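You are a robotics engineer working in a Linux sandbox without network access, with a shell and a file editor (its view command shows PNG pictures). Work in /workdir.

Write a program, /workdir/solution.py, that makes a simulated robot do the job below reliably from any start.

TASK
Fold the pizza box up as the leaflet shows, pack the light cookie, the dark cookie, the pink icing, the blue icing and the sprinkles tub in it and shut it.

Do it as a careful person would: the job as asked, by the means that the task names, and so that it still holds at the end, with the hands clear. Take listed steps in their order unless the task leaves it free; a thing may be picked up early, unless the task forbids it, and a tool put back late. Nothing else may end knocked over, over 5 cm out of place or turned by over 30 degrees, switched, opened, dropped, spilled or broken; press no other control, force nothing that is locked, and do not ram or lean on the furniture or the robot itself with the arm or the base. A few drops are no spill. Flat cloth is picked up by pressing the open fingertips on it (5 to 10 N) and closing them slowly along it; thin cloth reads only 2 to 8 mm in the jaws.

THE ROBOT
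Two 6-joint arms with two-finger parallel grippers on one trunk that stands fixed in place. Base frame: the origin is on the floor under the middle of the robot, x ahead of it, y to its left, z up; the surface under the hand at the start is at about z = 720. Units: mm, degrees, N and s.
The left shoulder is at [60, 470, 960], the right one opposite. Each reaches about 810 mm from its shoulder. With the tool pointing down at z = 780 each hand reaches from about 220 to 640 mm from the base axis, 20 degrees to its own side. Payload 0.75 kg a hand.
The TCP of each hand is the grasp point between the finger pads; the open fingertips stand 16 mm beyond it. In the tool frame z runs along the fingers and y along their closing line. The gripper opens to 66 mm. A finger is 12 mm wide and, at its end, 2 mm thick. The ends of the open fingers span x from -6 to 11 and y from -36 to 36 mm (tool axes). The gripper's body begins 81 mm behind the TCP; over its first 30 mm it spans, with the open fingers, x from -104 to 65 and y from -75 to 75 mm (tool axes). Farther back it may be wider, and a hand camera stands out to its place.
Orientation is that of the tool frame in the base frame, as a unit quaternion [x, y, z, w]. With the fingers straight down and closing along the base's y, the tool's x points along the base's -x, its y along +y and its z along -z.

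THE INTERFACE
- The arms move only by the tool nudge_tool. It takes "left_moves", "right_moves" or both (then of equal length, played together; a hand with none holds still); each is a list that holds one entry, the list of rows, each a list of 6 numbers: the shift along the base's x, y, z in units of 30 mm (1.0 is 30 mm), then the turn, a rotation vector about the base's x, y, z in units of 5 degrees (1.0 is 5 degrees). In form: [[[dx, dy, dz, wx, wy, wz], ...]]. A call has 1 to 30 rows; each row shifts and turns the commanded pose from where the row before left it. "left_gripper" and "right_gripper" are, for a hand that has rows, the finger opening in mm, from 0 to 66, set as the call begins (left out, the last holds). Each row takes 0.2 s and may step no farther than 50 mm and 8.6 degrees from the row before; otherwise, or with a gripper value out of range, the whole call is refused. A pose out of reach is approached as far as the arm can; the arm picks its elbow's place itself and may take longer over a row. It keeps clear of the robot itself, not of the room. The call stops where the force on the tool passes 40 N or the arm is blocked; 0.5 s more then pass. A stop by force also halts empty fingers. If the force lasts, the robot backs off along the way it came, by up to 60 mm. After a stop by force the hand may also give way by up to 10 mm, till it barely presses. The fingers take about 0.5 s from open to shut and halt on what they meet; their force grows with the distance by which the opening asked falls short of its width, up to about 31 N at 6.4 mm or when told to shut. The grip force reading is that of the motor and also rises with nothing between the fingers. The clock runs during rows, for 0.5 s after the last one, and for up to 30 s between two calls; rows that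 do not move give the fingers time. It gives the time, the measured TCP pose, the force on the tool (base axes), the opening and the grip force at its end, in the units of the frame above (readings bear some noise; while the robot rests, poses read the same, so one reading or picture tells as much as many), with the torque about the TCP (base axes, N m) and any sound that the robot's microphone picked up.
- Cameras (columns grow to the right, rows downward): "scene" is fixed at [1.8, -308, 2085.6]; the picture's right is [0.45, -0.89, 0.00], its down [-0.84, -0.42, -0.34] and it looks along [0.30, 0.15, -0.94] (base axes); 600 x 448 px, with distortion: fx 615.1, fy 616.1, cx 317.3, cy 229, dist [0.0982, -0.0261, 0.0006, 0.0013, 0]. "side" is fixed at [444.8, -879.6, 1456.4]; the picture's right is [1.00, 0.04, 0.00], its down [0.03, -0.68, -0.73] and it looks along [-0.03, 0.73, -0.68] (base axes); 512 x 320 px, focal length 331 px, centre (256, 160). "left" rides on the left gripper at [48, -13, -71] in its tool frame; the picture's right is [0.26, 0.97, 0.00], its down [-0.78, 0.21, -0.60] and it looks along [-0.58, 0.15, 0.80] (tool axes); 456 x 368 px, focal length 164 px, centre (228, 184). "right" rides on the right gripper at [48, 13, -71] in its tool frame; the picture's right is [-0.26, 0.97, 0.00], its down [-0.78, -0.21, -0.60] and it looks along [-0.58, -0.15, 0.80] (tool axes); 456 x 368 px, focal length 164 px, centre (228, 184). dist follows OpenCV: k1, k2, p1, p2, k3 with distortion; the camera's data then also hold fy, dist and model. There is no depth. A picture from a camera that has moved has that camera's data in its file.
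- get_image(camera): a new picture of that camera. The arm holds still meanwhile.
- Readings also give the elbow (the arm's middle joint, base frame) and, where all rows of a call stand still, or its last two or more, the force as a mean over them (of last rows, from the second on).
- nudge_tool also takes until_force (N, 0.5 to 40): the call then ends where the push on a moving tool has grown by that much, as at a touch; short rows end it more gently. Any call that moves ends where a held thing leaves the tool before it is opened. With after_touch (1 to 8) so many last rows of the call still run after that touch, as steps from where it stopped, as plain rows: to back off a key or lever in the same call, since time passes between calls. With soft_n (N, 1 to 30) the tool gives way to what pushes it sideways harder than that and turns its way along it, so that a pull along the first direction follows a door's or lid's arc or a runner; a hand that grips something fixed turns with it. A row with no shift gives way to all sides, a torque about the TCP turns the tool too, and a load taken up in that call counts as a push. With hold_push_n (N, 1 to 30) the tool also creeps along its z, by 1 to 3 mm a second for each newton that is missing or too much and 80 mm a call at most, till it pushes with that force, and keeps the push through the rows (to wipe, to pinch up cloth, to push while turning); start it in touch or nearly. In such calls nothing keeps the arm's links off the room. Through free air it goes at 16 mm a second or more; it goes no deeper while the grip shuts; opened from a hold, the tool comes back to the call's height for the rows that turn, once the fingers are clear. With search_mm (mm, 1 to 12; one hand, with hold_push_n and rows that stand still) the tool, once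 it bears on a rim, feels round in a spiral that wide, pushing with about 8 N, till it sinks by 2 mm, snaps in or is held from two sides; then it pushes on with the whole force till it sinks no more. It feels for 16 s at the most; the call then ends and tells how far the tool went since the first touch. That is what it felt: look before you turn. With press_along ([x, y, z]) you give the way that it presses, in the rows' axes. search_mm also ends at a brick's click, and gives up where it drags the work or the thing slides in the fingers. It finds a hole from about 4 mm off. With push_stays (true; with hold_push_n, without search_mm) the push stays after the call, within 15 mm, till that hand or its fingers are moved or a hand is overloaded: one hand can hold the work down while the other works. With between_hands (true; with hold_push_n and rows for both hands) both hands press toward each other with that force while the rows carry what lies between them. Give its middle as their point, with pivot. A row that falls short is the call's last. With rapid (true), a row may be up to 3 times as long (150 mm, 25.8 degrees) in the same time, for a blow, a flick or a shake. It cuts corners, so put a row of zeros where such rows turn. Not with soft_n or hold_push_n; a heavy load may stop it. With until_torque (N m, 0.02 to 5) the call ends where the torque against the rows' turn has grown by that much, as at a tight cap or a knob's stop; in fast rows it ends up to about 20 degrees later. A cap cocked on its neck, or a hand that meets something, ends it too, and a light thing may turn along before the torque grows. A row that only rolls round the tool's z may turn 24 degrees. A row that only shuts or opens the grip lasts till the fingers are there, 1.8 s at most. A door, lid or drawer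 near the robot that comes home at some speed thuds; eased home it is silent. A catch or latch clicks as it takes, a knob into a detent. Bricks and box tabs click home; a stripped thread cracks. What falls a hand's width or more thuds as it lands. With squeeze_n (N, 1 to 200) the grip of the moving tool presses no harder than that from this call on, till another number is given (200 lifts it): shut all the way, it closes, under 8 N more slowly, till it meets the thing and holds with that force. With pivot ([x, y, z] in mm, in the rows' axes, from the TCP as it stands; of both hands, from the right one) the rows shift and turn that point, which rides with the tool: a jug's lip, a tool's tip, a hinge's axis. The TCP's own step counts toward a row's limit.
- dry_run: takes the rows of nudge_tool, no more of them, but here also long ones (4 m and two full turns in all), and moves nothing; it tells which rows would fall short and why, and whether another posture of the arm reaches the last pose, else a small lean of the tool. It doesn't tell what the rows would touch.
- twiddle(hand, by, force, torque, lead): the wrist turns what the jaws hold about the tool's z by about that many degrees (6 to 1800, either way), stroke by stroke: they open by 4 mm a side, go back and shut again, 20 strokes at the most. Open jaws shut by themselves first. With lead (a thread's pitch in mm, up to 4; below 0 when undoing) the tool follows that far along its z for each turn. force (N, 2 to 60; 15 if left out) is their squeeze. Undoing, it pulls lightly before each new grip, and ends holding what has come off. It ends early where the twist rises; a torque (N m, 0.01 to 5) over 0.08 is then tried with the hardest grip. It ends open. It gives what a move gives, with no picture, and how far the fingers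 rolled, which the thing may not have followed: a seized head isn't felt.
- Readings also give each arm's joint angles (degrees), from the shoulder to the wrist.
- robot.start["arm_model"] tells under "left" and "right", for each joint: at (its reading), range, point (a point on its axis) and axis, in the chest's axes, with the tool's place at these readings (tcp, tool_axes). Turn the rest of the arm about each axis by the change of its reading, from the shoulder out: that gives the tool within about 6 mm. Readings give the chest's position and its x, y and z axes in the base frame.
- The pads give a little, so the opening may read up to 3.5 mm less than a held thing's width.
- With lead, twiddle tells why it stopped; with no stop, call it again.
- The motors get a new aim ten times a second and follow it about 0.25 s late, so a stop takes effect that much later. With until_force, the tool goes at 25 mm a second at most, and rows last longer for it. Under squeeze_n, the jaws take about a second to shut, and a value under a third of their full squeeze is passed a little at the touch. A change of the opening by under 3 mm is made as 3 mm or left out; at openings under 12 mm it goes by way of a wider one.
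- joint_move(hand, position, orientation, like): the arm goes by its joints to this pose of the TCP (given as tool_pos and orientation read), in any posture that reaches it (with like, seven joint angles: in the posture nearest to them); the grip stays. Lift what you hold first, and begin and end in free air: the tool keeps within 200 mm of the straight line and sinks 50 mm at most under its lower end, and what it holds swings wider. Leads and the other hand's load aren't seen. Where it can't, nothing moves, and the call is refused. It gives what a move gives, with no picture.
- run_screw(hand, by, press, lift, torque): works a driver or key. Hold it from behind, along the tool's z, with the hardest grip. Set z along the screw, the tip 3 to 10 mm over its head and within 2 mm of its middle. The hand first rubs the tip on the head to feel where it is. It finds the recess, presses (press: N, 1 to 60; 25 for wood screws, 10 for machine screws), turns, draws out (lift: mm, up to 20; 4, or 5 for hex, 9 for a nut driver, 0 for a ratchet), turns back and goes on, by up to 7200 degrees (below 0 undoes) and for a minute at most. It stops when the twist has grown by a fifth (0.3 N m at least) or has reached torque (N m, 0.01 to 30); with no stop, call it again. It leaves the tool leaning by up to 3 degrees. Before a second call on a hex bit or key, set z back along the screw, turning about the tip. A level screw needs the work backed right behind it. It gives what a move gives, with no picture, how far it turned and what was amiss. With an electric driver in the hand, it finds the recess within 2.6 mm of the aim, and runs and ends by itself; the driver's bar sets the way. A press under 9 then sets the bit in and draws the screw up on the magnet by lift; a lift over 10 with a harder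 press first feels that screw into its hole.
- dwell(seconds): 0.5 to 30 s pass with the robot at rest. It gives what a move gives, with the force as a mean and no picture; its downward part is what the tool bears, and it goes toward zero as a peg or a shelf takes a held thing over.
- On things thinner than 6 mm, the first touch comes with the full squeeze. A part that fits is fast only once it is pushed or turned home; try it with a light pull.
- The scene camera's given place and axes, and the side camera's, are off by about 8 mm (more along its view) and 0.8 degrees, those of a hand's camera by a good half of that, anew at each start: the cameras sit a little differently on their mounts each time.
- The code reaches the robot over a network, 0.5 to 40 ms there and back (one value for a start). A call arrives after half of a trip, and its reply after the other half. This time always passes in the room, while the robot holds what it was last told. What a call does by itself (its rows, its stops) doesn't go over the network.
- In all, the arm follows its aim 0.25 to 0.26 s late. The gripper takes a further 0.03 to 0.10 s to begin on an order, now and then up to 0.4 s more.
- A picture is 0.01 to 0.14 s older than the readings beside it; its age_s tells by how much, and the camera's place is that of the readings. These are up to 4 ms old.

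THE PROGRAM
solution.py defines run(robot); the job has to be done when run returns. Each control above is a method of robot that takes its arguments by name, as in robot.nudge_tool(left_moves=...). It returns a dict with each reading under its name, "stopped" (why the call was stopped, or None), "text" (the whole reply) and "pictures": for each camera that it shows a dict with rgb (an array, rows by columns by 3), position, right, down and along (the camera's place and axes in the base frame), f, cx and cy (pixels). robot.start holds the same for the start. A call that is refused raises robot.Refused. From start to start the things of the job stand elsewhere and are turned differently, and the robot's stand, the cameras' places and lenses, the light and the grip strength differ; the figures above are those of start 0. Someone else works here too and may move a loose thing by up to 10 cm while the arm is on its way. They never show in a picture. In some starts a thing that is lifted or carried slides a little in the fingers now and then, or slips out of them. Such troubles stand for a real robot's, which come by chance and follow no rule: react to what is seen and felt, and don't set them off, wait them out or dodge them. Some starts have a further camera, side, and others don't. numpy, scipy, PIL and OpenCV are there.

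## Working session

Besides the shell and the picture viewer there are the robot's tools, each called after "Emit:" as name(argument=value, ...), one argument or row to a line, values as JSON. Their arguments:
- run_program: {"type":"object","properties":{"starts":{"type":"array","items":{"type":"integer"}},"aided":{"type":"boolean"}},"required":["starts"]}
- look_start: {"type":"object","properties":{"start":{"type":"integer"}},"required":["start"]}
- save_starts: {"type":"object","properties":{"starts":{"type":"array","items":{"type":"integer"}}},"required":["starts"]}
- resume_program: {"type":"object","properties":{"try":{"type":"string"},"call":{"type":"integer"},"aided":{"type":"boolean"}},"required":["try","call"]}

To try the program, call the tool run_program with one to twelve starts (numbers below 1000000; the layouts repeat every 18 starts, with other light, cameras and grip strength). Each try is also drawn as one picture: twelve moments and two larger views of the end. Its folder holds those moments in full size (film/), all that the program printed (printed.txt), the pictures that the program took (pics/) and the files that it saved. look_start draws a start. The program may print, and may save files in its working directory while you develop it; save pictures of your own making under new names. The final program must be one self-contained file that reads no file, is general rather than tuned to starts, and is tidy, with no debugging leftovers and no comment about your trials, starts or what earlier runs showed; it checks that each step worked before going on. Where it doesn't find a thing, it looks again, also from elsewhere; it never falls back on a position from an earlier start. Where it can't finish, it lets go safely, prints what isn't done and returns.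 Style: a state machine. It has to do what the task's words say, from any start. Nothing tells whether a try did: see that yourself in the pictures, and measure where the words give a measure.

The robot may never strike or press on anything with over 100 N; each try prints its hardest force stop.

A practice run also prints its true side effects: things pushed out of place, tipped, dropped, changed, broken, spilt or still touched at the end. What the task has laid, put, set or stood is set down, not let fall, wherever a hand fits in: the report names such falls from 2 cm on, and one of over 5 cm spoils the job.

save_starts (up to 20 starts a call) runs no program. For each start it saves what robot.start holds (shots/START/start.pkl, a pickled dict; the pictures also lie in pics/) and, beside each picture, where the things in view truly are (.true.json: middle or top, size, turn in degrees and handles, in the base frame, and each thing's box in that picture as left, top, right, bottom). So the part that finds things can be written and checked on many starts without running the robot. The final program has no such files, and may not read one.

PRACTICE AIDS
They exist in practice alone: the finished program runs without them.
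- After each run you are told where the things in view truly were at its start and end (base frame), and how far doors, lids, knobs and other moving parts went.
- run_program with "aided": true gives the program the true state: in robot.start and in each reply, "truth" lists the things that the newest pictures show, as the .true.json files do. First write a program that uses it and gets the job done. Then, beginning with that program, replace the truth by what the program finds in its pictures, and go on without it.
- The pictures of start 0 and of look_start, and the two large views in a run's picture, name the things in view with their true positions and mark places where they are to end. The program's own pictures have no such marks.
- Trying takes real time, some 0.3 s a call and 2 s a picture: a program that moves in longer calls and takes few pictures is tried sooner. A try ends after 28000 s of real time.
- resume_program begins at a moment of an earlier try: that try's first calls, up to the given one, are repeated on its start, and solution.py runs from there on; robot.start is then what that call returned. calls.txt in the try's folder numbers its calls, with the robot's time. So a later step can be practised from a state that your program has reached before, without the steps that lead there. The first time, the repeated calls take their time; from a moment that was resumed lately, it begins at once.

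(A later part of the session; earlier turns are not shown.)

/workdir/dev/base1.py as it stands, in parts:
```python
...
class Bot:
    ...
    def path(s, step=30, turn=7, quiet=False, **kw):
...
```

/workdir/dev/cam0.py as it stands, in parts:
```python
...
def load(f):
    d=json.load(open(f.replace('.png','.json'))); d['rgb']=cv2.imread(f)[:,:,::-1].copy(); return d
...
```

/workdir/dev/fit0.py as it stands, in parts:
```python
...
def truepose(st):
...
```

```bash
cd /workdir; cat dev/e9.py; echo ------; cat dev/cam0.py; echo ------; cat dev/fit0.py; echo -----; cat tmp/k.py; cat dev/p.sh dev/c.sh dev/z.py
```

```text
def lidpose(s, tb, tl, r=155, off=0):
    H = s.end(1); sl = tb + tl
    p = H.o + 48.2 * H.ray(tb) + r * H.ray(sl) + (1.5 + off) * H.ray(sl - 90)
    pitch = np.interp(sl, (90, 180), (40, 75)); z = -H.ray(pitch)
    R = tool(s.B[:, 0], z)
    if R[2, 0] < 0: R = tool(-s.B[:, 0], z)
    x = np.interp(sl - pitch, (80, 100), (9.5, -1.5))
    return p - R @ A(x, 0, 16), R

def lidframe(s, tb, tl):
    H = s.end(1); return H.o + 48.2 * H.ray(tb), np.c_[s.B[:, 0], H.ray(tb + tl), H.ray(tb + tl + 90)]
def fork(s, tl, out, d=18, x0=46, tb=90, sy=140):
    o, L = lidframe(s, tb, tl); Ap, Bp = o + L @ A(x0, sy, -1.5), o + L @ A(88.1 + out, sy, d)
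    y = unit(Bp - Ap); R = tool(y, np.cross(y, L[:, 1]) * np.sign(np.cross(y, L[:, 1]) @ L[:, 2]))
    if R[:, 0] @ L[:, 1] < 0: R = R @ Rz(180)
    R = R @ Ry(-np.interp(tl, (30, 60), (28, 5)))
    return at((Ap + Bp) / 2, R), np.linalg.norm(Bp - Ap)
def rod(s, p, yaw=15, pitch=28):
    z = s.B @ Rz(-yaw) @ A(0, *cs(-pitch)); R = tool(np.cross(z, Z), z)
    if R[2, 0] < 0: R = R @ Rz(180)
    return at(p, R)
def rear(s, tl, r, pitch, roll, gap, fl):
    o, L = lidframe(s, 90, tl); F = o + L @ A(0, r, -1.5); z = -s.end(1).ray(pitch)
    R = tool(s.B[:, 0], z)
    if R[2, 0] < 0: R = tool(-s.B[:, 0], z)
    n = R[:, 0]; R = R @ Rz(fl * roll)
    return at(F - n * (gap / 2 + np.interp(roll, (0, 90), (5.5, 1))), R)
def poke(s, tl, ph, d, pitch=35, fl=1, back=0):
    o, L = lidframe(s, 90, tl); c, sn = cs(ph); p = o + L @ A(0, 182.3 + d * c + 1.5 * sn, d * sn - 1.5 * c)
    z = s.B @ Rz(20) @ A(0, *cs(-pitch)); return at(p - back * z, tool(fl * Z, z))
def horn(s, y, z, pitch, fl):
    d = s.B @ Rz(12) @ A(0, *cs(-pitch)); return at(s.P(0, y, z), tool(fl * s.B[:, 1], d))
def flat(s, tl, fl, lift=0):
    o, L = lidframe(s, 89, tl + 1); R = rear(s, tl, 68, tl, 90, 60, fl)[1]
    return at(o + L @ A(0, 37, -1.5 - lift), R)
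def run(robot):
    s = Job(robot); a, b = s.a, s.b; MUTE[:] = ['front', 'inner', 'side', 'ear', 'top']
    def see(t, arm=b): arm.pic('side'); print(t, arm.tip().round(), boxtext(arm.log[-1][1]))
    b.shift(150 * Z); a.shift(100 * Z, push=0 * Z); see('free', a); s.hold(15); see('15', a); s.look()
    P = rod(s, s.P(0, -70, 49.7), -20, 55); b.jump(P[0] + 70 * Z, P[1]); b.line(*P, step=8); b.follow([P], push=-10 * Z); see('pressed'); s.hold(10)
    b.shift(150 * Z, push=0 * Z); see('free'); s.hold(30); see('30'); s.hold(30); see('60'); a.pic('scene')
------
import numpy as np, json, cv2
from scipy.spatial.transform import Rotation as Rot
np.set_printoptions(suppress=True, precision=2, linewidth=200)
def load(f):
    d=json.load(open(f.replace('.png','.json'))); d['rgb']=cv2.imread(f)[:,:,::-1].copy(); return d
def camR(d):
    R=np.array([d['right'],d['down'],d['along']],float).T
    u,s,vt=np.linalg.svd(R); return u@vt
def proj(d,P,R=None,t=None):
    R=camR(d) if R is None else R; t=np.array(d['position']) if t is None else t
    c=(P-t)@R; x=c[...,0]/c[...,2]; y=c[...,1]/c[...,2]
    if 'dist' in d:
        k1,k2,p1,p2,k3=d['dist']; r2=x*x+y*y; g=1+k1*r2+k2*r2*r2+k3*r2**3
        x,y=x*g+2*p1*x*y+p2*(r2+2*x*x),y*g+p1*(r2+2*y*y)+2*p2*x*y
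    return np.stack([d['f']*x+d['cx'],d.get('fy',d['f'])*y+d['cy']],-1)
------
import sys; sys.path.insert(0,'dev')
from cam0 import *
import pickle, glob
from scipy.ndimage import map_coordinates
A=lambda *a: np.array(a,float)
def rv(*v): return Rot.from_rotvec(np.radians(np.ravel(v))).as_matrix()
def logv(R): return np.degrees(Rot.from_matrix(R).as_rotvec())
HALF=np.array([(0,-199),(33,-199),(33,-202),(66,-202),(66,-199),(86,-199),(88,-151.3),(94.5,-151.3),(94.5,-155),(126,-155),(137,-137),(137,-95),(139.5,-95),(139.5,95),(137,95),(137,131),(126,149),(94.5,149),(88,149),(100,158),(113,173),(125,195),(125,306),(86.5,320),(86.5,327),(80,327),(68,368),(0,368)],float)
def samples(half=HALF,step=6):
    P=[];T=[];K=[];I=[]
    for sg in (1,-1):
        h=half*[sg,1]
        for i in range(len(h)-1):
            a,b=h[i],h[i+1]; L=np.linalg.norm(b-a)
            if L<11: continue
            n=max(2,int(L/step)); t=(b-a)/L
            for s in np.linspace(3,L-3,n): P.append(a+t*s); T.append(sg*A(t[1],-t[0])); K.append(0); I.append(i)
        for j,(a,b) in enumerate([((33,-91.5),(66,-91.5)),((93,-140),(93,-100)),((93,100),(93,140))]):
            a=A(*a)*[sg,1]; b=A(*b)*[sg,1]; L=np.linalg.norm(b-a); t=(b-a)/L
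            for s in np.linspace(0,L,7): P.append(a+t*s); T.append(sg*A(t[1],-t[0])); K.append(1); I.append(100+j)
        for j,(a,b) in enumerate([((90,-85),(90,85)),((5,95),(85,95)),((5,145),(85,145)),((85,155),(85,315)),((5,327),(75,327))]):
            a=A(*a)*[sg,1]; b=A(*b)*[sg,1]; L=np.linalg.norm(b-a); t=(b-a)/L
            for s in np.linspace(0,L,int(L/8)): P.append(a+t*s); T.append(sg*A(t[1],-t[0])); K.append(2); I.append(200+j)
    z=np.zeros((len(P),1)); return np.c_[P,z],np.c_[T,z],np.array(K),np.array(I)
def truepose(st):
    T={}
    for f in glob.glob(f'shots/{st}/pics/*.true.json'):
        for t in json.load(open(f))['things']:
            if t['name'].startswith('pizza'): T[t['name'][10:]]=t
    m={'':(0,0),'right side':(115.6,0),'left side':(-115.6,0),'front wall':(0,-120.7),'wall top':(0,-148),'inner wall':(0,-174.9),'back wall':(0,120.7),'right front ear':(115.4,-122.4),'left front ear':(-115.4,-122.4),'right back ear':(115.3,120.5),'left back ear':(-115.3,120.5)}
    a=np.array([m[k] for k in m if k in T and 'centre' in T[k]]); b=np.array([T[k]['centre'][:2] for k in m if k in T and 'centre' in T[k]])
    H=(a-a.mean(0)).T@(b-b.mean(0)); th=np.arctan2(H[0,1]-H[1,0],H[0,0]+H[1,1]); R=rv(0,0,np.degrees(th))
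    return np.r_[b.mean(0)-R[:2,:2]@a.mean(0),723],R
def pnp(d,c,Rb,R0=None,t0=None,S=None,draw=None,ranges=(24,24,12,6,3,2,2)):
    P,N,K,I=S or samples(); P=P@Rb.T+c; N=N@Rb.T
    R=camR(d) if R0 is None else R0; t=A(*d['position']) if t0 is None else t0
    g=d['rgb'].astype(np.float32).min(2); H,W=g.shape
    dark=cv2.dilate(cv2.erode((d['rgb'].max(2)<75).astype(np.uint8),np.ones((5,5))),np.ones((11,11)))
    gs=np.log(cv2.GaussianBlur(g,(0,0),0.8)+20)
    Rg,tg=R.copy(),t.copy(); xs=np.zeros(6)
    for rg in ranges:
        dep=(P-t)@R[:,2]; u=proj(d,P,R,t); tn=proj(d,P+np.cross(N,[0,0,1]),R,t)-u; n=np.c_[-tn[:,1],tn[:,0]]; n/=np.linalg.norm(n,axis=1)[:,None]
        o=((proj(d,P+N,R,t)-u)*n).sum(1); n*=np.sign(o)[:,None]; ppm=np.abs(o)
        s=np.arange(-rg-3,rg+3.1,0.5); q=u[:,None]+n[:,None]*s[None,:,None]-0.5
        pr=map_coordinates(gs,[q[...,1],q[...,0]],order=1,mode='nearest'); dk=map_coordinates(dark,[q[...,1],q[...,0]],order=0,cval=1)
        e=np.where((K==0)[:,None],pr[:,4:-8]-pr[:,8:-4],(pr[:,:-12]+pr[:,12:])/2-pr[:,6:-6]); e[dk[:,6:-6]>0]=0
        e=np.minimum(e,0.15)*np.exp(-0.5*(s[6:-6]/rg)**2)+e*0.05 if rg>3 else e
        j=np.clip(e.argmax(1),1,e.shape[1]-2); ar=np.arange(len(j)); a,b,cc=e[ar,j-1],e[ar,j],e[ar,j+1]
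        off=s[6:-6][j]+0.5*np.clip(0.5*(a-cc)/np.minimum(a-2*b+cc,-1e-6),-1,1)
        ok=(dep>20)&(b>np.where(K==2,0.025,0.07))&(ppm>0.15)&((K==0)|(rg<=6))&(dk[ar,j+6]==0)
        tgt=u+n*off[:,None]
        if ok.sum()<10: return None
        def pose(x): return rv(x[3:])@Rg, tg+x[:3]+(rv(x[3:])-np.eye(3))@(-Rg[:,2]*100)
        def f(x): return ((proj(d,P[ok],*pose(x))-tgt[ok])*n[ok]).sum(1)
        for it in range(5):
            r=f(xs); J=np.stack([(f(xs+0.01*np.eye(6)[k])-r)/0.01 for k in range(6)],1)
            sc=max(0.4,rg/4*0.7**it); w=1/(1+(r/sc)**2)/sc**2
            Pr=np.diag([1/8.**2]*3+[1/4.**2]*3)*(5 if rg>6 else 1)
            Hs=J.T@(J*w[:,None])+Pr; xs=xs-np.linalg.solve(Hs,J.T@(w*r)+Pr@xs)
        R,t=pose(xs)
    r=f(xs)
    if draw:
        im=cv2.resize(d['rgb'][:,:,::-1],None,fx=2,fy=2)
        for p,k,dd in zip(proj(d,P,R,t),ok,dep):
            if dd>20 and abs(p).max()<2000: cv2.circle(im,tuple(int(x) for x in p*2),1,(0,255,0) if k else (0,0,255),-1)
        cv2.imwrite(draw,im)
    return dict(R=R,t=t,n=int((abs(r)<1).sum()),tot=int(ok.sum()),rms=np.sqrt(np.mean(r[abs(r)<1]**2)),cov=np.linalg.inv(Hs),r=r/ppm[ok],I=I[ok],rp=r,ppm=ppm[ok])
-----
import sys; sys.path.insert(0,'dev')
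from fit0 import *
from kin0 import *
from scipy.optimize import least_squares
CAM={}
def campose(h,q,x,sg,mode):
    g=grav(h,q)
    qq=q+x[:6]+(x[12:18]*g if mode>0 else 0)+(x[18:24]*sg if mode>1 else 0)+(x[24:30]*np.tanh(g/0.02) if mode>2 else 0)
    p,R=fk(h,qq); t,Rc=CAM[h]
    return R@rv(x[9:12])@Rc, p+R@(t+x[6:9])
ALL={}
for st in [13,1,10]:
    sc,rec=pickle.load(open(f'runs/004_start{st}/log.pkl','rb')); c,Rb=truepose(st)
    for h in ['right','left']:
        D=[];prev=None
        for hh,cmd,r,im in rec:
            if hh!=h: continue
            q=joints(h,r); sg=np.tanh((q-prev)/1) if prev is not None else np.zeros(6); prev=q
            if im is None: continue
            p=A(*r[h+'_tool_pos']); R=Rot.from_quat(r[h+'_orientation']).as_matrix()
            CAM[h]=(R.T@(im['position']-p),R.T@camR(im)); D.append([q,sg,im,pnp(im,c,Rb)])
        x=np.zeros(30)
        for it,mode in enumerate([0,0,0,1,2,3]):
            G=[d for d in D if d[3] and d[3]['n']>120 and d[3]['n']>0.7*d[3]['tot']]
            def res(x):
                o=[]
                for q,sg,im,f in G:
                    R,t=campose(h,q,x,sg,mode); Dd=f['R']@R.T
                    o.append(np.r_[f['t']-t+(Dd-np.eye(3))@(R[:,2]*100),logv(Dd)*4])
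                return np.r_[np.ravel(o),x[:6]/3,x[6:9]/4,x[9:12]/0.5,x[12:]/2]
            s=least_squares(res,x,loss='soft_l1'); x=s.x
            if it<2:
                for d in D: d[3]=pnp(d[2],c,Rb,*campose(h,d[0],x,d[1],mode),ranges=(10,6,3,2,2))
            else:
                e=s.fun[:-30].reshape(-1,6); print(st,h,mode,len(G),'rms',e.std(0)/A(1,1,1,4,4,4),'off',x[:6],'cam',x[6:12],*[x[12+6*k:18+6*k] for k in range(mode)])
        ALL[st,h]=([(d[0],d[1],d[3]) for d in G],CAM[h])
pickle.dump(ALL,open('tmp/all.pkl','wb'))
print(CAM)
#!/bin/bash
cd /workdir; D=$(ls -d runs/* | tail -1); echo $D; sed -E 's/ F \[[^]]*\]//; s/  +/ /g' $D/printed.txt | cut -c1-220 | tail -n ${1:-200}
#!/bin/bash
# usage: c.sh run t0 t1
awk -v a=$2 -v b=$3 '$2>=a && $2<=b {printf "%s:%s:%s ", $1, $2, substr($4,1,3)}' /workdir/runs/$1*/calls.txt; echo
import cv2,glob,numpy as np,sys,re
# usage: z.py regex n cols x0 x1 y0 y1 scale [run]
rx,n,cols,x0,x1,y0,y1,sc=sys.argv[1],*map(int,sys.argv[2:8]),float(sys.argv[8])
D=sorted(glob.glob('/workdir/runs/'+(sys.argv[9] if len(sys.argv)>9 else '')+'*'))[-1]
fs=[f for f in sorted(glob.glob(D+'/pics/*.png')) if re.search(rx,f.split('/')[-1])][-n:]
ims=[]
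for f in fs:
    im=cv2.resize(cv2.imread(f)[y0:y1,x0:x1],(int((x1-x0)*sc),int((y1-y0)*sc)),interpolation=cv2.INTER_CUBIC); cv2.putText(im,f.split('/')[-1][:-4],(3,14),0,.5,(0,255,255),1); ims.append(im)
while len(ims)%cols: ims.append(ims[0]*0)
cv2.imwrite('/workdir/tmp/a.png',np.vstack([np.hstack(ims[i:i+cols]) for i in range(0,len(ims),cols)]))
```

```bash
cd /workdir; ls shots shots/0 shots/0/pics; cat shots/0/pics/000_scene.true.json | python3 -m json.tool --compact | head -c 7000; echo; cat shots/0/pics/000_scene.json; ls runs | tail -8; ls runs/047*; ls runs/051*
```

```text
shots:
0
1
10
11
12
13
14
15
16
17
2
3
4
5
6
7
8
9

shots/0:
pics
start.pkl

shots/0/pics:
000_left.json
000_left.png
000_left.true.json
000_right.json
000_right.png
000_right.true.json
000_scene.json
000_scene.png
000_scene.true.json
000_side.json
000_side.png
000_side.true.json
{"time_s":0.0,"things":[{"name":"pizza box","centre":[364.0,-161.0,721.0],"size":[183.0,193.0,3.0],"yaw":161.0,"tilt":0,"foot_top_z":[720.0,723.0],"box":[281,232,398,329]},{"name":"light cookie","centre":[333.0,193.0,732.0],"size":[54.0,54.0,16.0],"yaw":-90.0,"tilt":0,"foot_top_z":[724.0,740.0],"box":[186,204,210,226]},{"name":"pizza box inside","top":[363.0,-163.0,723.0],"size":[156.0,156.0],"yaw":161.0},{"name":"dark cookie","centre":[345.0,117.0,732.0],"size":[54.0,54.0,16.0],"yaw":-70.0,"tilt":0,"foot_top_z":[724.0,740.0],"box":[216,213,240,237]},{"name":"pink icing","centre":[420.0,193.0,735.0],"size":[42.0,42.0,23.0],"yaw":-90.0,"tilt":0,"foot_top_z":[724.0,747.0],"box":[206,174,226,193]},{"name":"blue icing","centre":[430.0,117.0,735.0],"size":[42.0,42.0,23.0],"yaw":-90.0,"tilt":0,"foot_top_z":[724.0,747.0],"box":[237,184,255,203]},{"name":"sprinkles tub","centre":[503.0,155.0,735.0],"size":[42.0,42.0,23.0],"yaw":-90.0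,"tilt":0,"foot_top_z":[724.0,747.0],"box":[238,153,256,172]},{"name":"teal party tray","centre":[415.0,155.0,725.0],"size":[170.0,270.0,10.0],"yaw":-90.0,"tilt":0,"foot_top_z":[720.0,730.0],"box":[170,135,287,257]},{"name":"pizza box right side","centre":[255.0,-124.0,721.0],"moves":"turns","axis":[0.32,0.95,0.0],"pivot":[277.0,-132.0,721.0],"now":0.0,"shut_open":[90.0,0.0],"box":[266,270,339,344]},{"name":"pizza box front wall","centre":[403.0,-47.0,721.0],"moves":"turns","axis":[0.95,-0.32,0.0],"pivot":[395.0,-70.0,721.0],"now":-0.0,"shut_open":[90.0,0.0],"box":[266,227,306,269]},{"name":"pizza box right front ear","centre":[294.0,-8.0,721.0],"handles":[[305.0,12.0,721.0]],"moves":"turns","axis":[0.95,-0.32,0.0],"pivot":[284.0,-36.0,721.0],"now":-0.0,"shut_open":[90.0,0.0],"box":[252,253,281,283]},{"name":"pizza box wall top","centre":[412.0,-21.0,721.0],"moves":"turns","axis":[0.95,-0.32,0.0],"pivot":[411.0,-24.0,721.0],"now":-0.0,"shut_open":[90.0,0.0],"box":[266,225,298,253]},{"name":"pizza box inner wall","centre":[420.0,4.0,721.0],"handles":[[425.0,19.0,721.0]],"moves":"turns","axis":[0.95,-0.32,0.0],"pivot":[413.0,-18.0,721.0],"now":0.0,"shut_open":[90.0,0.0],"box":[253,216,293,252]},{"name":"pizza box back wall","centre":[325.0,-276.0,721.0],"moves":"turns","axis":[-0.95,0.32,0.0],"pivot":[333.0,-253.0,721.0],"now":-0.0,"shut_open":[90.0,0.0],"box":[340,274,413,346]},{"name":"pizza box left side","centre":[474.0,-199.0,721.0],"moves":"turns","axis":[-0.32,-0.95,0.0],"pivot":[451.0,-191.0,721.0],"now":0.0,"shut_open":[90.0,0.0],"box":[341,205,411,272]},{"name":"pizza box right back ear","centre":[216.0,-238.0,721.0],"handles":[[213.0,-259.0,721.0]],"moves":"turns","axis":[-0.95,0.32,0.0],"pivot":[224.0,-212.0,721.0],"now":0.0,"shut_open":[90.0,0.0],"box":[324,329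,356,358]}]}

{"position": [1.8, -308.0, 2085.6], "right": [0.4486, -0.8937, 0.0], "down": [-0.8412, -0.4222, -0.3379], "along": [0.302, 0.1516, -0.9412], "f": 615.1, "cx": 317.3, "cy": 229.0, "fy": 616.1, "dist": [0.0982, -0.0261, 0.0006, 0.0013, 0], "model": "radial", "age_s": 0.067}045_start13
046_start13
047_start13
048_start13
049_start13
050_start13
051_start13
052_start13
calls.txt
film
film.png
pics
printed.txt
solution.py
state.pkl
calls.txt
film
film.png
pics
printed.txt
solution.py
state.pkl
```

View /workdir/start0/pics/000_scene.png

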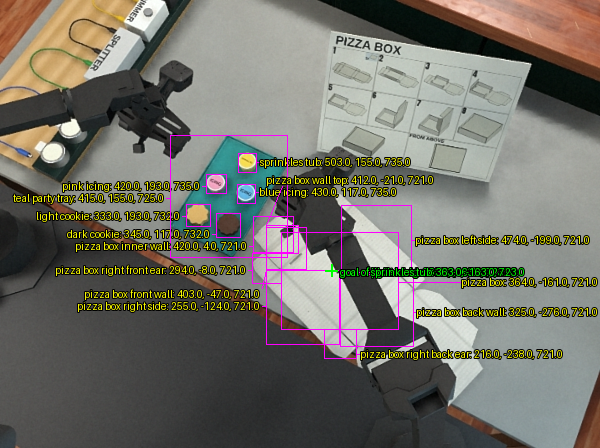

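```bash
cd /workdir; for r in 018 024 027 028 032 036 045 046 047 051; do echo "== $r"; awk '/^def run\(robot\)/{f=1} f' runs/${r}_start13/solution.py | cut -c1-330; done
```

```text
== 018
def run(robot):
    j = Job(robot); j.b.jump(A(350, 330, 1000), DOWN); j.a.jump(A(420, -620, 950), DOWN)
    j.fetch((400, -320), 168)
    s = j; a = j.a; sg = -1; flip = -1
    s.look(); H = s.side(sg, -118)
    def P(t, a=23): return H.hand(H.o + a * H.ray(t) - 1.5 * H.ray(90 + t), t, 0, flip)
    def Q(t, d): return H.hand(H.pt(23, 0) + d * H.ray(90 + t), t, 0, flip)
    s.pinch(H, flip); a.grip(0, 2, squeeze_n=200)
    for k in range(2):
        a.follow([P(t) for t in range(4, 47, 3)], push=-2 * Z); a.show('46')
        a.grip(47, 2); a.show('open')
        a.follow([P(t, 25) for t in range(42, -1, -6)], push=-3 * Z); a.show('back')
        a.grip(0, 4); a.show('shut'); a.pic('right')
    for top in (20, 46):
        a.follow([Q(t, 0) for t in np.linspace(0, top, 12)], push=-2 * Z); a.show(top); a.pic('right')
        a.follow([Q(t, 0) for t in np.linspace(top, 0, 8)], push=-2 * Z); a.show('back')
        a.grip(50, 3); a.show('free'); a.pic('right'); a.grip(0, 4); a.show('shut')
    a.grip(50, 3); a.shift(70 * Z, push=0 * Z); a.show()
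    a.pic('right', 'side')
== 024
def run(robot):
    s = Job(robot); a = s.a
    s.raise_side(-1); s.raise_side(1); s.stand_side(-1, 56); s.stand_side(1, 56); s.look()
== 027
def run(robot):
    s = Job(robot); a = s.a
    s.move_box((400, -390), 175); s.tip_over(-1); s.front1()
== 028
def run(robot):
    s = Job(robot); a = s.a
    s.front1(); s.front2()
== 032
def run(robot):
    s = Job(robot); a = s.a; s.look(); H = s.end(-1)
    p, R = a.pose(); tip = a.tip()
    for l in (3, 6, 9, 12, 15):
        a.line(*at(tip, rv(H.e * l) @ R), turn=3, push=-5 * Z); a.show(l)
    a.grip(30, 2); a.show('30'); a.line(*at(tip + 50 * Z, R), push=0 * Z); a.show('up'); s.look(); H = s.end(-1)
    a.line(*at(H.pt(-3, 62), R), grip=0); a.line(*at(H.pt(-3, 52), R)); a.show('over')
    for f in (5, 10, 18):
        a.line(*at(H.pt(-3, 50), R), push=-f * Z); a.show(f)
    a.shift(20 * Z, push=0 * Z); a.show('up')
== 036
def run(robot):
    s = Job(robot); a = s.a; MUTE[:] = ['front', 'inner', 'side']
    a.shift(40 * Z); s.move_box((405, -260), 185, 1); s.ear(1, 1); s.ear(-1, 1); s.tip_over(1); s.back_up(); s.wing(1)
== 045
def run(robot):
    s = Job(robot); a, b = s.a, s.b; MUTE[:] = ['front', 'inner', 'side', 'ear', 'top']
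    s.wing(-1); s.move_box((400, -200), 190, 1); s.wing(1); s.move_box((375, -200), 162, 1); s.flap(); s.move_box((367, -90), 180, 1); a.jump(A(420, -500, 1000), DOWN)
== 046
def run(robot):
    s = Job(robot); a, b = s.a, s.b; MUTE[:] = ['front', 'inner', 'side', 'ear', 'top']
    s.move_box((385, -210), 163, -1); s.flap(); s.move_box((375, -90), 180, -1); a.jump(A(420, -500, 1000), DOWN)
== 047
def run(robot):
    s = Job(robot); a, b = s.a, s.b; MUTE[:] = ['front', 'inner', 'side', 'ear', 'top']
    s.move_box((385, -130), 180, -1); s.flap(top=118, rest=70, r=24, low=16); s.move_box((375, -90), 180, -1)
    s.look(); t0 = s.ang('back wall'); l0 = s.ang('lid')
    P = rod(s, s.P(0, -93, 49.7), -20, 45); b.grip(30, squeeze_n=200); b.jump(P[0] + 50 * Z, P[1]); b.line(*P); b.follow([P], push=-10 * Z); b.show('pin')
    Ps = [lidpose(s, t0, l0, 225, 25), lidpose(s, t0, l0, 160, 25)] + [lidpose(s, t, 0, 160, np.interp(t, (t0, 55), (18, 0))) for t in np.linspace(t0, 90, 15)]
    a.grip(30, squeeze_n=200); a.jump(Ps[0][0] + 100 * Z, Ps[0][1]); a.line(*Ps[0]); a.line(*Ps[1]); a.follow(Ps[2:]); a.pic('side'); a.show('90')
    a.follow([lidpose(s, 90, t, 160 - t) for t in np.linspace(0, 38, 10)]); a.pic('side'); a.show('38')
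    for t in (44, 52, 62): a.line(*lidpose(s, 90, t, 160 - t)); a.pic('side'); a.show(t)
    a.pic('left')
== 051
def run(robot):
    s = Job(robot); a, b = s.a, s.b; MUTE[:] = ['front', 'inner', 'side', 'ear', 'top', 'wing']
    def see(t, arm=b): arm.pic('side'); print(t, arm.tip().round(), boxtext(arm.log[-1][1]))
    s.look(); a.grip(0, 2)
    def plan(fl): return [rear(s, 62 + 6 * u, 98 - 30 * u, 64 + 14 * u, 90 * u, 0, fl) for u in np.linspace(0, 1, 16)] + [flat(s, 69, fl), flat(s, 92, fl)]
    fl, = best('right', plan, [(1,), (-1,)]); Ps = plan(fl)
    a.follow(Ps[:16], push=-2 * Z); see('slid', a)
    for g in (15, 30, 45, 60): a.line(*rear(s, 68, 68, 78, 90, g, fl), grip=g)
    a.line(*flat(s, 69, fl), turn=3); a.follow([flat(s, 69, fl)], push=-12 * Z); see('flat', a)
    f, = best('left', lambda f: [horn(s, -135, 90, 55, f), horn(s, -84, 48, 55, f)], [(1,), (-1,)])
    b.shift(3 * Z, push=0 * Z, grip=0); b.shift(-70 * b.aim()[1][:, 2]); b.jump(*horn(s, -140, 95, 55, f)); b.line(*horn(s, -120, 78, 55, f)); see('ready')
    b.line(*horn(s, -100, 66, 55, f), step=5, push=2 * s.B[:, 1]); see('half')
    b.line(*horn(s, -83, 55, 55, f), step=5, push=3 * s.B[:, 1]); b.settle(); see('over')
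    for tl in (74, 78, 82, 85): a.line(*flat(s, tl, fl), turn=2); see(tl, a)
    b.pic('left')
    b.shift(-70 * b.aim()[1][:, 2], push=0 * Z); see('off'); a.line(*flat(s, 93, fl), turn=2); see('pressed', a); s.hold(10)
    b.shift(150 * Z); a.shift(150 * Z, push=0 * Z); see('free', a); s.hold(30); see('end', a); a.pic('scene')
```

```bash
cd /workdir; for r in 024 025 026 027 028 029 030 031 032 036 037 045 047 051; do echo "== $r: $(head -1 runs/${r}_start13/calls.txt | cut -c1-100) ... $(wc -l < runs/${r}_start13/calls.txt) $(tail -1 runs/${r}_start13/calls.txt | cut -c1-60)"; done; for r in 025 026 029 030 031 037; do echo "== $r"; awk '/^def run\(robot\)/{f=1} f' runs/${r}_start13/solution.py | cut -c1-260; done; cat runs/024_start13/printed.txt | cut -c1-170 | head -60
```

```text
== 024: 1 1.1 s joint_move ... 105 105 212.3 s get_image
== 025: 1 1.1 s joint_move ... 135 135 265.6 s get_image
== 026: 1 1.1 s joint_move ... 153 153 316.7 s get_image
== 027: 1 1.1 s joint_move ... 178 178 355.1 s nudge_tool
== 028: 1 1.1 s joint_move ... 221 221 415.1 s get_image
== 029: 1 1.1 s joint_move ... 248 248 435.4 s get_image
== 030: 1 1.1 s joint_move ... 258 258 458.6 s dwell
== 031: 1 1.1 s joint_move ... 263 263 458.6 s dwell
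== 032: 1 1.1 s joint_move ... 263 263 447.7 s nudge_tool
== 036: 1 1.1 s joint_move ... 343 343 587.0 s nudge_tool
== 037: 1 1.1 s joint_move ... 385 385 658.4 s get_image
== 045: 1 1.1 s joint_move ... 411 411 703.4 s joint_move
== 047: 1 1.1 s joint_move ... 461 461 771.5 s get_image
== 051: 1 1.1 s joint_move ... 494 494 802.9 s get_image
== 025
def run(robot):
    s = Job(robot); a = s.a
    s.ear(-1, -1, bias=0); s.ear(1, -1, bias=5); s.look()
== 026
def run(robot):
    s = Job(robot); a = s.a
    s.ear(-1, -1); s.ear(1, -1); s.ear(-1, 1); s.ear(1, 1); s.look()
== 029
def run(robot):
    s = Job(robot); a = s.a
    s.front3()
== 030
def run(robot):
    s = Job(robot); a = s.a; s.look(); H = s.end(-1)
    p, R = a.pose(); tip = a.tip()
    a.line(p, R, push=0 * Z); a.show('unload')
    a.shift(3 * Z); a.show('lift3')
    for l in (-8, -16, -8, 0, 6, 0):
        a.line(*at(tip + 3 * Z, rv(H.e * l) @ R), turn=3); a.show(l)
    a.grip(24, 2); a.show('24'); a.line(*at(tip - 6 * Z, R)); a.show('deep'); a.grip(0, 4); a.show('shut'); print(a.last.keys())
    a.shift(4 * Z); a.show('lift')
    s.hold(10); a.show('held')
== 031
def run(robot):
    s = Job(robot); a = s.a; s.look(); H = s.end(-1)
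    p, R = a.pose(); tip = a.tip()
    a.line(p, R, push=0 * Z); a.show('unload'); print([k for k in a.last if 'left' not in k and 'right' not in k])
    a.grip(30, 2); a.show('30'); a.shift(50 * Z); a.show('up'); s.look(); H = s.end(-1)
    a.line(*at(H.pt(-25, 60), rv(H.e * 30) @ R)); a.pic('right')
    a.line(*at(H.pt(-3, 62), R), grip=0); a.line(*at(H.pt(-3, 52), R)); a.show('over')
    for f in (5, 10, 15, 20, 25):
        a.line(*at(H.pt(-3, 50), R), push=-f * Z); a.show(f)
    a.shift(20 * Z, push=0 * Z); a.show('up')
    a.line(*at(H.pt(-25, 60), rv(H.e * 30) @ R), grip=60); a.pic('right')
    s.hold(10); a.show('held')
== 037
def run(robot):
    s = Job(robot); a = s.a; MUTE[:] = ['front', 'inner', 'side', 'ear']
    a.shift(60 * Z); s.move_box((385, -220), 163, 1); s.wing(-1); s.flap()
    a.jump(A(420, -600, 980), DOWN); a.pic('scene', 'side')
restored /workdir/runs/018_start13/state.pkl 20.3
LOOK [ 399.7 -321.7  722.8] 167.7 | [400.0, -322.0, 722.0] 168.0 t0 
   option (-10, -1) 7.7
31.9 pinch r [ 540.5 -231.4  724.4] e [ 5.8 -1.1  0.1] F [-12.  -8.   6.] g 41.8 9.6  | [400.0, -321.0, 722.0] 167.0 t0 
33.8 pinched r [ 537.7 -232.   724.5] e [ 1.  -1.2  1.7] F [23. 13. -6.] g 41.3 31.3  | [398.0, -322.0, 721.0] 167.0 t0 ls=0.9
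46.0 46 r [ 529.9 -229.5  740.4] e [-0.6 -0.1  0.2] F [2. 1. 6.] g 41.3 31.2  | [399.0, -319.0, 722.0] 168.0 t0 lfe=-1.8 ls=46.4
63.0 46 r [ 530.3 -229.4  740. ] e [-0.2  0.1 -0.2] F [3. 2. 5.] g 38.4 32.2  | [401.0, -320.0, 722.0] 167.0 t0 lfe=-2.8 wt=1.1 ls=67.6
81.3 46 r [ 527.4 -231.3  735.1] e [-3.1 -1.8 -5.1] F [-2. -2.  4.] g 2.4 14.2  | [420.0, -326.0, 723.0] 166.0 t1 wt=0.6 ls=132.9 rfe=1.0 rs=0.8 bw=-0.6
84.5 back r [ 542.2 -229.5  726.7] e [3.6 1.7 3.4] F [-19. -11.   9.] g 46.8 0.1  | [417.0, -325.0, 722.0] 167.0 t0 lfe=1.5 wt=0.6 ls=77.9 rfe=1.0 rs=0.7
86.1 up r [ 539.3 -230.3  794.1] e [0.6 1.  0.9] F [-4. -1. -8.] g 47.0 0.0  | [416.0, -326.0, 722.0] 167.0 t0 lfe=1.4 wt=0.6 ls=77.9 rfe=1.0 rs=0.7
LOOK [ 416.4 -326.   722.8] 167.3 | [416.0, -326.0, 722.0] 167.0 t0 lfe=1.4 wt=0.6 ls=77.9 rfe=1.0 rs=0.7
   option (-10, 1) 12.8
96.6 pinch r [ 330.7 -182.2  723.7] e [-2.   3.9 -0.6] F [-3. -2.  6.] g 41.8 10.0  | [415.0, -326.0, 722.0] 167.0 t0 rfe=0.7 wt=0.6 lfe=1.4 ls=77.8
98.7 pinched r [ 330.2 -183.8  722.9] e [-0.5  1.9  0.1] F [-6. -4.  7.] g 41.3 30.9  | [415.0, -327.0, 722.0] 167.0 t0 wt=0.6 lfe=1.4 ls=77.8
110.7 46 r [ 338.7 -185.6  740.8] e [1.8 1.5 0.7] F [-8. -3.  7.] g 41.3 30.7  | [418.0, -330.0, 722.0] 167.0 t0 rfe=-2.3 wt=0.6 rs=46.0 lfe=1.4 ls=77.8
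127.6 46 r [ 338.9 -185.7  740.6] e [2.1 1.4 0.5] F [-8. -4.  7.] g 37.7 31.7  | [414.0, -331.0, 722.0] 167.0 t0 rfe=-2.4 wt=1.2 rs=70.4 lfe=1.4 ls=77.7
148.7 46 r [ 339.6 -186.1  740.3] e [2.7 1.  0.2] F [-8. -4.  5.] g 2.9 14.3  | [396.0, -329.0, 731.0] 166.0 t4 rfe=-2.1 fw=-0.9 wt=1.2 rs=126.7 lfe=1.3 ls=77.5 bw=-1.5
151.9 back r [ 329.6 -185.1  725.4] e [0.8 0.2 2.1] F [ 9.  8. -4.] g 46.6 0.1  | [399.0, -330.0, 722.0] 165.0 t0 rfe=1.5 wt=1.1 rs=74.3 lfe=1.3 ls=77.4
153.4 up r [ 328.3 -183.9  793.2] e [-0.5  1.4 -0. ] F [ -3.  -1. -10.] g 46.8 0.0  | [399.0, -330.0, 722.0] 165.0 t0 rfe=1.5 wt=1.1 rs=74.3 lfe=1.3 ls=77.4
LOOK [ 398.6 -329.6  722.8] 165.2 | [399.0, -330.0, 722.0] 165.0 t0 rfe=1.5 wt=1.1 rs=74.3 lfe=1.3 ls=77.4
   option (-12, -1) 19.2
158.7 30 r [ 499.8 -357.7  736.3] e [ 1.2 -1.7 -2. ] F [-18.  -6.   4.] g 29.8 0.1  | [399.0, -330.0, 722.0] 165.0 t0 ls=77.4 lfe=1.3 wt=1.1 rs=74.3 rfe=1.5
160.9 shut r [ 497.6 -357.5  751.8] e [-0.6 -1.6  1.1] F [16.  5. -9.] g 1.9 32.5  | [408.0, -331.0, 731.0] 164.0 t4 ls=73.9 lfe=1.2 wt=1.1 rs=74.2 rfe=1.3
176.8 over r [ 471.6 -351.4  741.3] e [ 0.3 -2.7  1.9] F [ 4. -2. 12.] g 2.2 33.3  | [408.0, -328.0, 721.0] 164.0 t0 ls=142.6 lfe=-18.3 lbe=-18.3 rs=74.0 wt=1.0 rfe=1.2
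182.9 up r [ 494.6 -355.6  831.8] e [ 1.1 -1.   0.5] F [-2. -1. -9.] g 29.8 0.1  | [408.0, -328.0, 722.0] 164.0 t0 ls=85.1 lfe=-7.0 lbe=-7.0 fw=0.6 wt=1.0 rs=74.0
LOOK [ 408.  -328.   722.8] 164.3 | [408.0, -328.0, 722.0] 164.0 t0 ls=85.1 lfe=-7.0 lbe=-7.0 fw=0.6 wt=1.0 rs=74.0 rfe=1.2
   option (12, 1) 11.0
188.1 30 r [ 307.  -299.8  736.7] e [-1.4  0.1 -1.6] F [-5. -5.  6.] g 29.8 0.0  | [408.0, -328.0, 722.0] 164.0 t0 rs=74.0 rfe=1.2 fw=0.6 wt=1.0 ls=85.1 lfe=-7.0
190.3 shut r [ 307.4 -300.6  750.3] e [-1.4 -0.5 -0.4] F [  3.   4. -11.] g 1.9 32.9  | [399.0, -327.0, 729.0] 164.0 t4 rs=74.4 rfe=1.2 wt=1.0 ls=84.9 lfe=-7.0
206.2 over r [ 337.2 -306.3  741.5] e [1.5 1.3 2.1] F [-5. -0.  9.] g 2.2 33.2  | [402.0, -327.0, 721.0] 165.0 t0 rs=143.2 rfe=-15.0 rbe=-15.5 ls=84.7 wt=0.9 lfe=-7.0
212.2 up r [ 313.4 -299.3  831.7] e [-0.1  2.1  0.5] F [ -1.  -2. -10.] g 29.8 0.0  | [403.0, -327.0, 722.0] 164.0 t0 rs=85.2 rfe=-1.9 rbe=-2.7 wt=0.9 ls=84.7 lfe=-7.0
LOOK [ 403.  -326.8  722.8] 163.8 | [403.0, -327.0, 722.0] 164.0 t0 rs=85.2 rfe=-1.9 rbe=-2.7 wt=0.9 ls=84.7 lfe=-7.0
```

```bash
cd /workdir; cat > tmp/lay2.py <<'E'
import sys; sys.path.insert(0,'dev')
from fit0 import *
for st in range(18):
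    c,R=truepose(st); yaw=np.degrees(np.arctan2(R[1,0],R[0,0]))%360
    T={}
    for f in glob.glob(f'shots/{st}/pics/*.true.json'):
        for t in json.load(open(f))['things']: T[t['name']]=t
    d=json.load(open(f'shots/{st}/pics/000_scene.json'))
    s=pickle.load(open(f'shots/{st}/start.pkl','rb'))
    print(st,c[:2].round(),round(yaw),'tray',T['teal party tray']['centre'][:2],T['teal party tray']['yaw'],'cam',d['position'],d['f'],'side' in s['pictures'],[ (n,T[n].get('centre')) for n in T if not n.startswith('pizza') and n not in ('teal party tray','light cookie','dark cookie','pink icing','blue icing','sprinkles tub')], np.round(s['left_tool_pos']), np.round(s['right_tool_pos']))
E
python3 tmp/lay2.py
```

```text
0 [ 364. -161.] 161 tray [415.0, 155.0] -90.0 cam [1.8, -308.0, 2085.6] 615.1 True [] [ 352.  226. 1020.] [ 334. -118. 1033.]
1 [ 375. -151.] 146 tray [415.0, 171.0] -92.0 cam [243.1, -287.8, 1792.5] 439.3 True [] [ 438.  278. 1018.] [ 284.  -56. 1041.]
2 [ 408. -250.] 148 tray [412.0, 59.0] -86.0 cam [224.0, -372.7, 1743.5] 440.8 True [] [338. 104. 983.] [ 365. -204. 1010.]
3 [ 413. -246.] 165 tray [448.0, 111.0] 82.0 cam [144.1, -255.6, 1742.4] 541.4 True [] [ 324.  144. 1013.] [ 454. -276.  989.]
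4 [ 411. -230.] 166 tray [362.0, 96.0] -94.0 cam [179.2, -280.7, 1786.8] 501.7 True [] [ 327.  136. 1039.] [ 331. -126. 1020.]Traceback (most recent call last):
  File "/workdir/tmp/lay2.py", line 10, in <module>
    print(st,c[:2].round(),round(yaw),'tray',T['teal party tray']['centre'][:2],T['teal party tray']['yaw'],'cam',d['position'],d['f'],'side' in s['pictures'],[ (n,T[n].get('centre')) for n in T if not n.startswith('pizza') and n not in ('teal party tray','light cookie','dark cookie','pink icing','blue icing','sprinkles tub')], np.round(s['left_tool_pos']), np.round(s['right_tool_pos']))
                                             ~^^^^^^^^^^^^^^^^^^^
KeyError: 'teal party tray'
```

```bash
cd /workdir; time python3 tmp/k.py 2>&1 | cut -c1-330; awk '/^def run\(robot\)/{f=1} f' runs/004_start13/solution.py | cut -c1-260
```

```text
13 right 0 36 rms [1.86 1.   0.84 0.15 0.38 0.36] off [-0.71 -0.61  0.51  2.88 -0.52  1.05] cam [ 0.52  1.74  1.25  0.58 -0.35  0.01]
13 right 1 36 rms [1.88 0.98 0.74 0.16 0.39 0.35] off [-0.72 -0.92  0.55  2.88 -0.49  1.05] cam [ 0.51  1.77  1.45  0.58 -0.34  0.01] [ 0.    0.04 -0.01  0.31 -0.04  0.56]
13 right 2 36 rms [1.87 1.   0.74 0.17 0.38 0.35] off [-0.72 -0.93  0.51  2.88 -0.5   1.07] cam [ 0.5   1.78  1.44  0.58 -0.34  0.01] [-0.    0.04 -0.    0.22 -0.09  0.51] [-0.02 -0.02 -0.03 -0.06 -0.03 -0.14]
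13 right 3 36 rms [1.88 0.95 0.74 0.17 0.38 0.36] off [-0.72 -0.68  0.31  2.88 -0.47  1.06] cam [ 0.54  1.74  1.62  0.59 -0.32  0.01] [ 0.    0.04  0.01  0.81 -0.03  0.25] [-0.02 -0.02 -0.03 -0.07 -0.03 -0.13] [-0.   -0.3   0.14 -0.09 -0.    0.12]
13 left 0 28 rms [1.22 0.61 0.88 0.19 0.33 0.17] off [ 1.8  -1.27  1.65 -4.29 -0.07 -1.84] cam [  7.06  -3.1  -12.24   0.14   0.04  -0.02]
13 left 1 28 rms [1.22 0.62 0.87 0.14 0.3  0.16] off [ 1.81 -2.11  0.47 -4.24  0.1  -1.87] cam [ 6.66 -3.02 -9.66  0.23 -0.05 -0.02] [0.   0.05 0.3  1.19 1.18 0.49]
13 left 2 28 rms [1.22 0.64 0.84 0.14 0.29 0.14] off [ 1.81 -2.01  0.89 -4.23  0.11 -1.87] cam [ 6.79 -3.07 -9.64  0.23 -0.03 -0.02] [-0.    0.04  0.19  0.99  1.26  0.38] [-0.02  0.01 -0.02 -0.05 -0.03 -0.08]
13 left 3 28 rms [1.23 0.69 0.84 0.13 0.28 0.12] off [ 1.81 -1.48  0.68 -4.22  0.23 -1.86] cam [ 6.82 -3.04 -9.04  0.24 -0.08 -0.02] [0.   0.05 0.14 0.98 1.15 0.01] [-0.02  0.01 -0.02 -0.05 -0.03 -0.04] [ 0.   -0.62  0.3   0.03  0.07  0.39]
1 right 0 35 rms [1.17 1.07 1.09 0.25 0.33 0.18] off [-1.73 -0.44  0.29  4.15  0.73  1.79] cam [-5.22 -3.24  3.3   0.54 -0.35  0.07]
1 right 1 35 rms [1.14 1.08 0.99 0.24 0.35 0.18] off [-1.73 -0.68  0.28  4.15  0.68  1.79] cam [-5.21 -3.22  3.15  0.53 -0.34  0.07] [-0.    0.03  0.01 -0.13 -0.32  0.07]
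1 right 2 35 rms [1.15 1.02 0.96 0.23 0.35 0.17] off [-1.72 -0.65  0.18  4.15  0.63  1.78] cam [-5.25 -3.26  2.83  0.51 -0.34  0.07] [-0.    0.03  0.05 -0.23 -0.53 -0.06] [-0.07 -0.02 -0.01 -0.05 -0.04  0.  ]
1 right 3 35 rms [1.16 1.04 0.94 0.22 0.34 0.16] off [-1.72 -0.41  0.15  4.14  0.59  1.78] cam [-5.29 -3.19  2.6   0.49 -0.35  0.06] [-0.    0.02  0.04 -1.19 -0.47  0.1 ] [-0.07 -0.02 -0.01 -0.04 -0.04 -0.01] [-0.   -0.18  0.07  0.13 -0.03 -0.1 ]
1 left 0 28 rms [0.41 0.45 0.6  0.12 0.13 0.23] off [-0.88  0.04 -0.31  2.13 -0.52  2.11] cam [ 6.39 -2.69 -6.66  0.04  0.24  0.07]
1 left 1 28 rms [0.41 0.43 0.6  0.11 0.12 0.24] off [-0.9  -0.25  0.79  2.14 -0.44  2.1 ] cam [ 6.44 -2.6  -6.32  0.04  0.19  0.07] [-0.    0.03 -0.28  0.35  0.26  0.57]
1 left 2 28 rms [0.41 0.42 0.58 0.11 0.11 0.22] off [-0.89 -0.41  0.58  2.13 -0.48  2.12] cam [ 6.46 -2.66 -6.54  0.03  0.22  0.07] [ 0.    0.04 -0.23  0.03  0.1   0.53] [-0.02 -0.04 -0.05 -0.06 -0.04 -0.09]
1 left 3 28 rms [0.41 0.39 0.59 0.11 0.12 0.19] off [-0.89 -0.35  0.39  2.1  -0.37  2.16] cam [ 6.51 -2.61 -6.09 -0.    0.19  0.07] [-0.    0.05 -0.24  0.13  0.02  0.02] [-0.02 -0.04 -0.05 -0.06 -0.04 -0.04] [-0.   -0.15  0.17  0.03  0.03  0.62]
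10 right 0 40 rms [1.52 1.39 1.11 0.34 0.4  0.33] off [-0.09  1.39 -1.74 -1.71  2.51  0.78] cam [ 3.59  3.44 -4.13  0.01 -0.5  -0.  ]
10 right 1 40 rms [1.42 1.08 0.84 0.47 0.29 0.17] off [-0.08  2.47 -1.58 -1.71  2.55  0.77] cam [ 3.64  3.49 -4.89  0.07 -0.46 -0.  ] [ 0.   -0.12 -0.07 -2.02  0.22  6.92]
10 right 2 40 rms [1.46 1.05 0.77 0.46 0.28 0.15] off [-0.07  2.38 -1.62 -1.72  2.5   0.78] cam [ 3.67  3.46 -5.13  0.05 -0.46 -0.  ] [ 0.   -0.1  -0.05 -2.18  0.16  6.42] [-0.07 -0.05 -0.01 -0.07 -0.02 -0.09]
10 right 3 40 rms [1.52 1.08 0.79 0.43 0.27 0.17] off [-0.06  1.57 -1.3  -1.74  2.66  0.82] cam [ 3.77  3.44 -4.27  0.06 -0.43 -0.  ] [-0.   -0.09 -0.01 -0.39  0.87  0.3 ] [-0.06 -0.05 -0.   -0.05 -0.02 -0.07] [ 0.    0.65 -0.55 -0.15 -0.08  0.58]
10 left 0 28 rms [0.99 0.58 0.55 0.11 0.2  0.16] off [ 1.97 -1.12  1.41 -4.35  0.51  4.03] cam [-5.21 -3.05  5.41  0.27  0.11  0.11]
10 left 1 28 rms [0.93 0.55 0.55 0.12 0.18 0.15] off [ 1.99 -1.55  0.12 -4.28  0.54  4.02] cam [-5.5  -3.19  6.65  0.35  0.09  0.11] [-0.    0.03  0.33  0.11  0.75 -0.07]
10 left 2 28 rms [0.88 0.55 0.55 0.11 0.19 0.15] off [ 1.99 -1.47  0.24 -4.28  0.5   4.04] cam [-5.47 -3.29  6.37  0.36  0.1   0.11] [ 0.    0.02  0.3  -0.14  0.71 -0.08] [-0.03  0.   -0.01 -0.06 -0.01 -0.03]
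10 left 3 28 rms [0.91 0.54 0.55 0.1  0.19 0.15] off [ 2.   -1.04  0.15 -4.26  0.43  4.04] cam [-5.5  -3.41  6.22  0.39  0.12  0.12] [-0.    0.02  0.31  0.32  0.57 -0.  ] [-0.03  0.   -0.01 -0.08 -0.01 -0.04] [-0.   -0.45  0.07 -0.08  0.03 -0.11]
{'right': (array([ 48.27,  13.24, -71.12]), array([[-0.26, -0.78, -0.58],
       [ 0.97, -0.21, -0.15],
       [-0.  , -0.6 ,  0.8 ]])), 'left': (array([ 48.85, -13.47, -70.17]), array([[ 0.26, -0.78, -0.58],
       [ 0.97,  0.21,  0.15],
       [-0.  , -0.6 ,  0.8 ]]))}
def run(robot):
    b = Bot(robot)
    rng = np.random.default_rng(1)
    rec = []
    def go(h, p, R, pic=True, **kw):
        b.move(**{h: (p, R)}, quiet=True, **kw)
        r = {k: v for k, v in b.last.items() if k not in ('truth', 'text')}
        im = robot.get_image(camera=h)['pictures'][h] if pic else None
        rec.append((h, b.cmd[h], r, im))
    b.move(right=(A(420, -620, 1000), DOWN), left=(A(350, 330, 1000), DOWN))
    sc = [robot.get_image(camera=c)['pictures'][c] for c in ('scene', 'side')]
    for p, R in [(A(400, -250, 900), DOWN), (A(400, -200, 850), rv(0,0,90)@DOWN), (A(380, -150, 860), rv(0,0,-90)@DOWN), (A(420, -200, 830), rv(0,25,0)@DOWN), (A(380, -250, 830), rv(30,0,0)@rv(0,0,20)@DOWN), (A(380, -300, 830), rv(-30,0,0)@rv(0,0,45)@DOWN)]:
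        go('right', p, R)
        for k in range(5):
            go('right', p + rng.normal(size=3) * 20, rv(rng.normal(size=3) * 6) @ R)
        go('right', p, R)
    for k in range(8): go('right', A(380+3*k, -300, 830), b.cmd['right'][1], pic=False)
    for k in range(16): go('right', A(380+21-3*k, -300, 830), b.cmd['right'][1], pic=False)
    for k in range(12): go('right', A(356, -300, 830+3*k), b.cmd['right'][1], pic=False)
    b.move(right=(A(420, -620, 1000), DOWN))
    for p, R in [(A(350, 30, 880), rv(0,0,-90)@DOWN), (A(350, -20, 830), rv(0,0,-60)@DOWN), (A(350, -60, 850), rv(0,0,-60)@rv(0,-20,0)@DOWN), (A(400, 0, 830), rv(0,0,-120)@DOWN)]:
        go('left', p, R)
        for k in range(5):
            go('left', p + rng.normal(size=3) * 15, rv(rng.normal(size=3) * 6) @ R)
        go('left', p, R)
    pickle.dump((sc, rec), open('log.pkl', 'wb'))
real	1m46.122s
user	1m45.986s
sys	0m0.249s
```

```bash
cd /workdir; ls runs/045_start13/pics runs/036_start13/pics runs/028_start13/pics | tr '\n' ' '; python3 - <<'E'
import cv2,glob,numpy as np
fs=[]
for r in ('024','027','036','045'):
    g=sorted(glob.glob(f'/workdir/runs/{r}_start13/pics/*scene.png')); fs.append(g[-1])
ims=[cv2.resize(cv2.imread(f)[130:400,200:520],None,fx=2,fy=2,interpolation=cv2.INTER_CUBIC) for f in fs]
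cv2.imwrite('/workdir/tmp/a.png',np.vstack([np.hstack(ims[:2]),np.hstack(ims[2:])]))
E
```

```text
runs/028_start13/pics: 215_scene.json 215_scene.png 216_side.json 216_side.png 220_side.json 220_side.png 222_side.json 222_side.png 227_side.json 227_side.png 231_scene.json 231_scene.png 232_side.json 232_side.png 240_side.json 240_side.png 241_right.json 241_right.png 243_right.json 243_right.png 245_right.json 245_right.png 247_right.json 247_right.png 249_right.json 249_right.png 252_right.json 252_right.png 254_right.json 254_right.png 256_right.json 256_right.png 258_side.json 258_side.png 261_side.json 261_side.png 262_right.json 262_right.png  runs/036_start13/pics: 313_scene.json 313_scene.png 314_side.json 314_side.png 323_scene.json 323_scene.png 324_side.json 324_side.png 335_scene.json 335_scene.png 336_side.json 336_side.png 347_scene.json 347_scene.png 348_side.json 348_side.png 356_side.json 356_side.png 357_scene.json 357_scene.png 361_scene.json 361_scene.png 362_side.json 362_side.png 370_side.json 370_side.png 374_scene.json 374_scene.png 375_side.json 375_side.png 387_side.json 387_side.png 388_scene.json 388_scene.png  runs/045_start13/pics: 426_scene.json 426_scene.png 427_side.json 427_side.png 435_side.json 435_side.png 439_side.json 439_side.png 440_scene.json 440_scene.png 441_side.json 441_side.png 450_scene.json 450_scene.png 451_side.json 451_side.png 459_side.json 459_side.png 463_side.json 463_side.png 464_scene.json 464_scene.png 465_side.json 465_side.png 
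```

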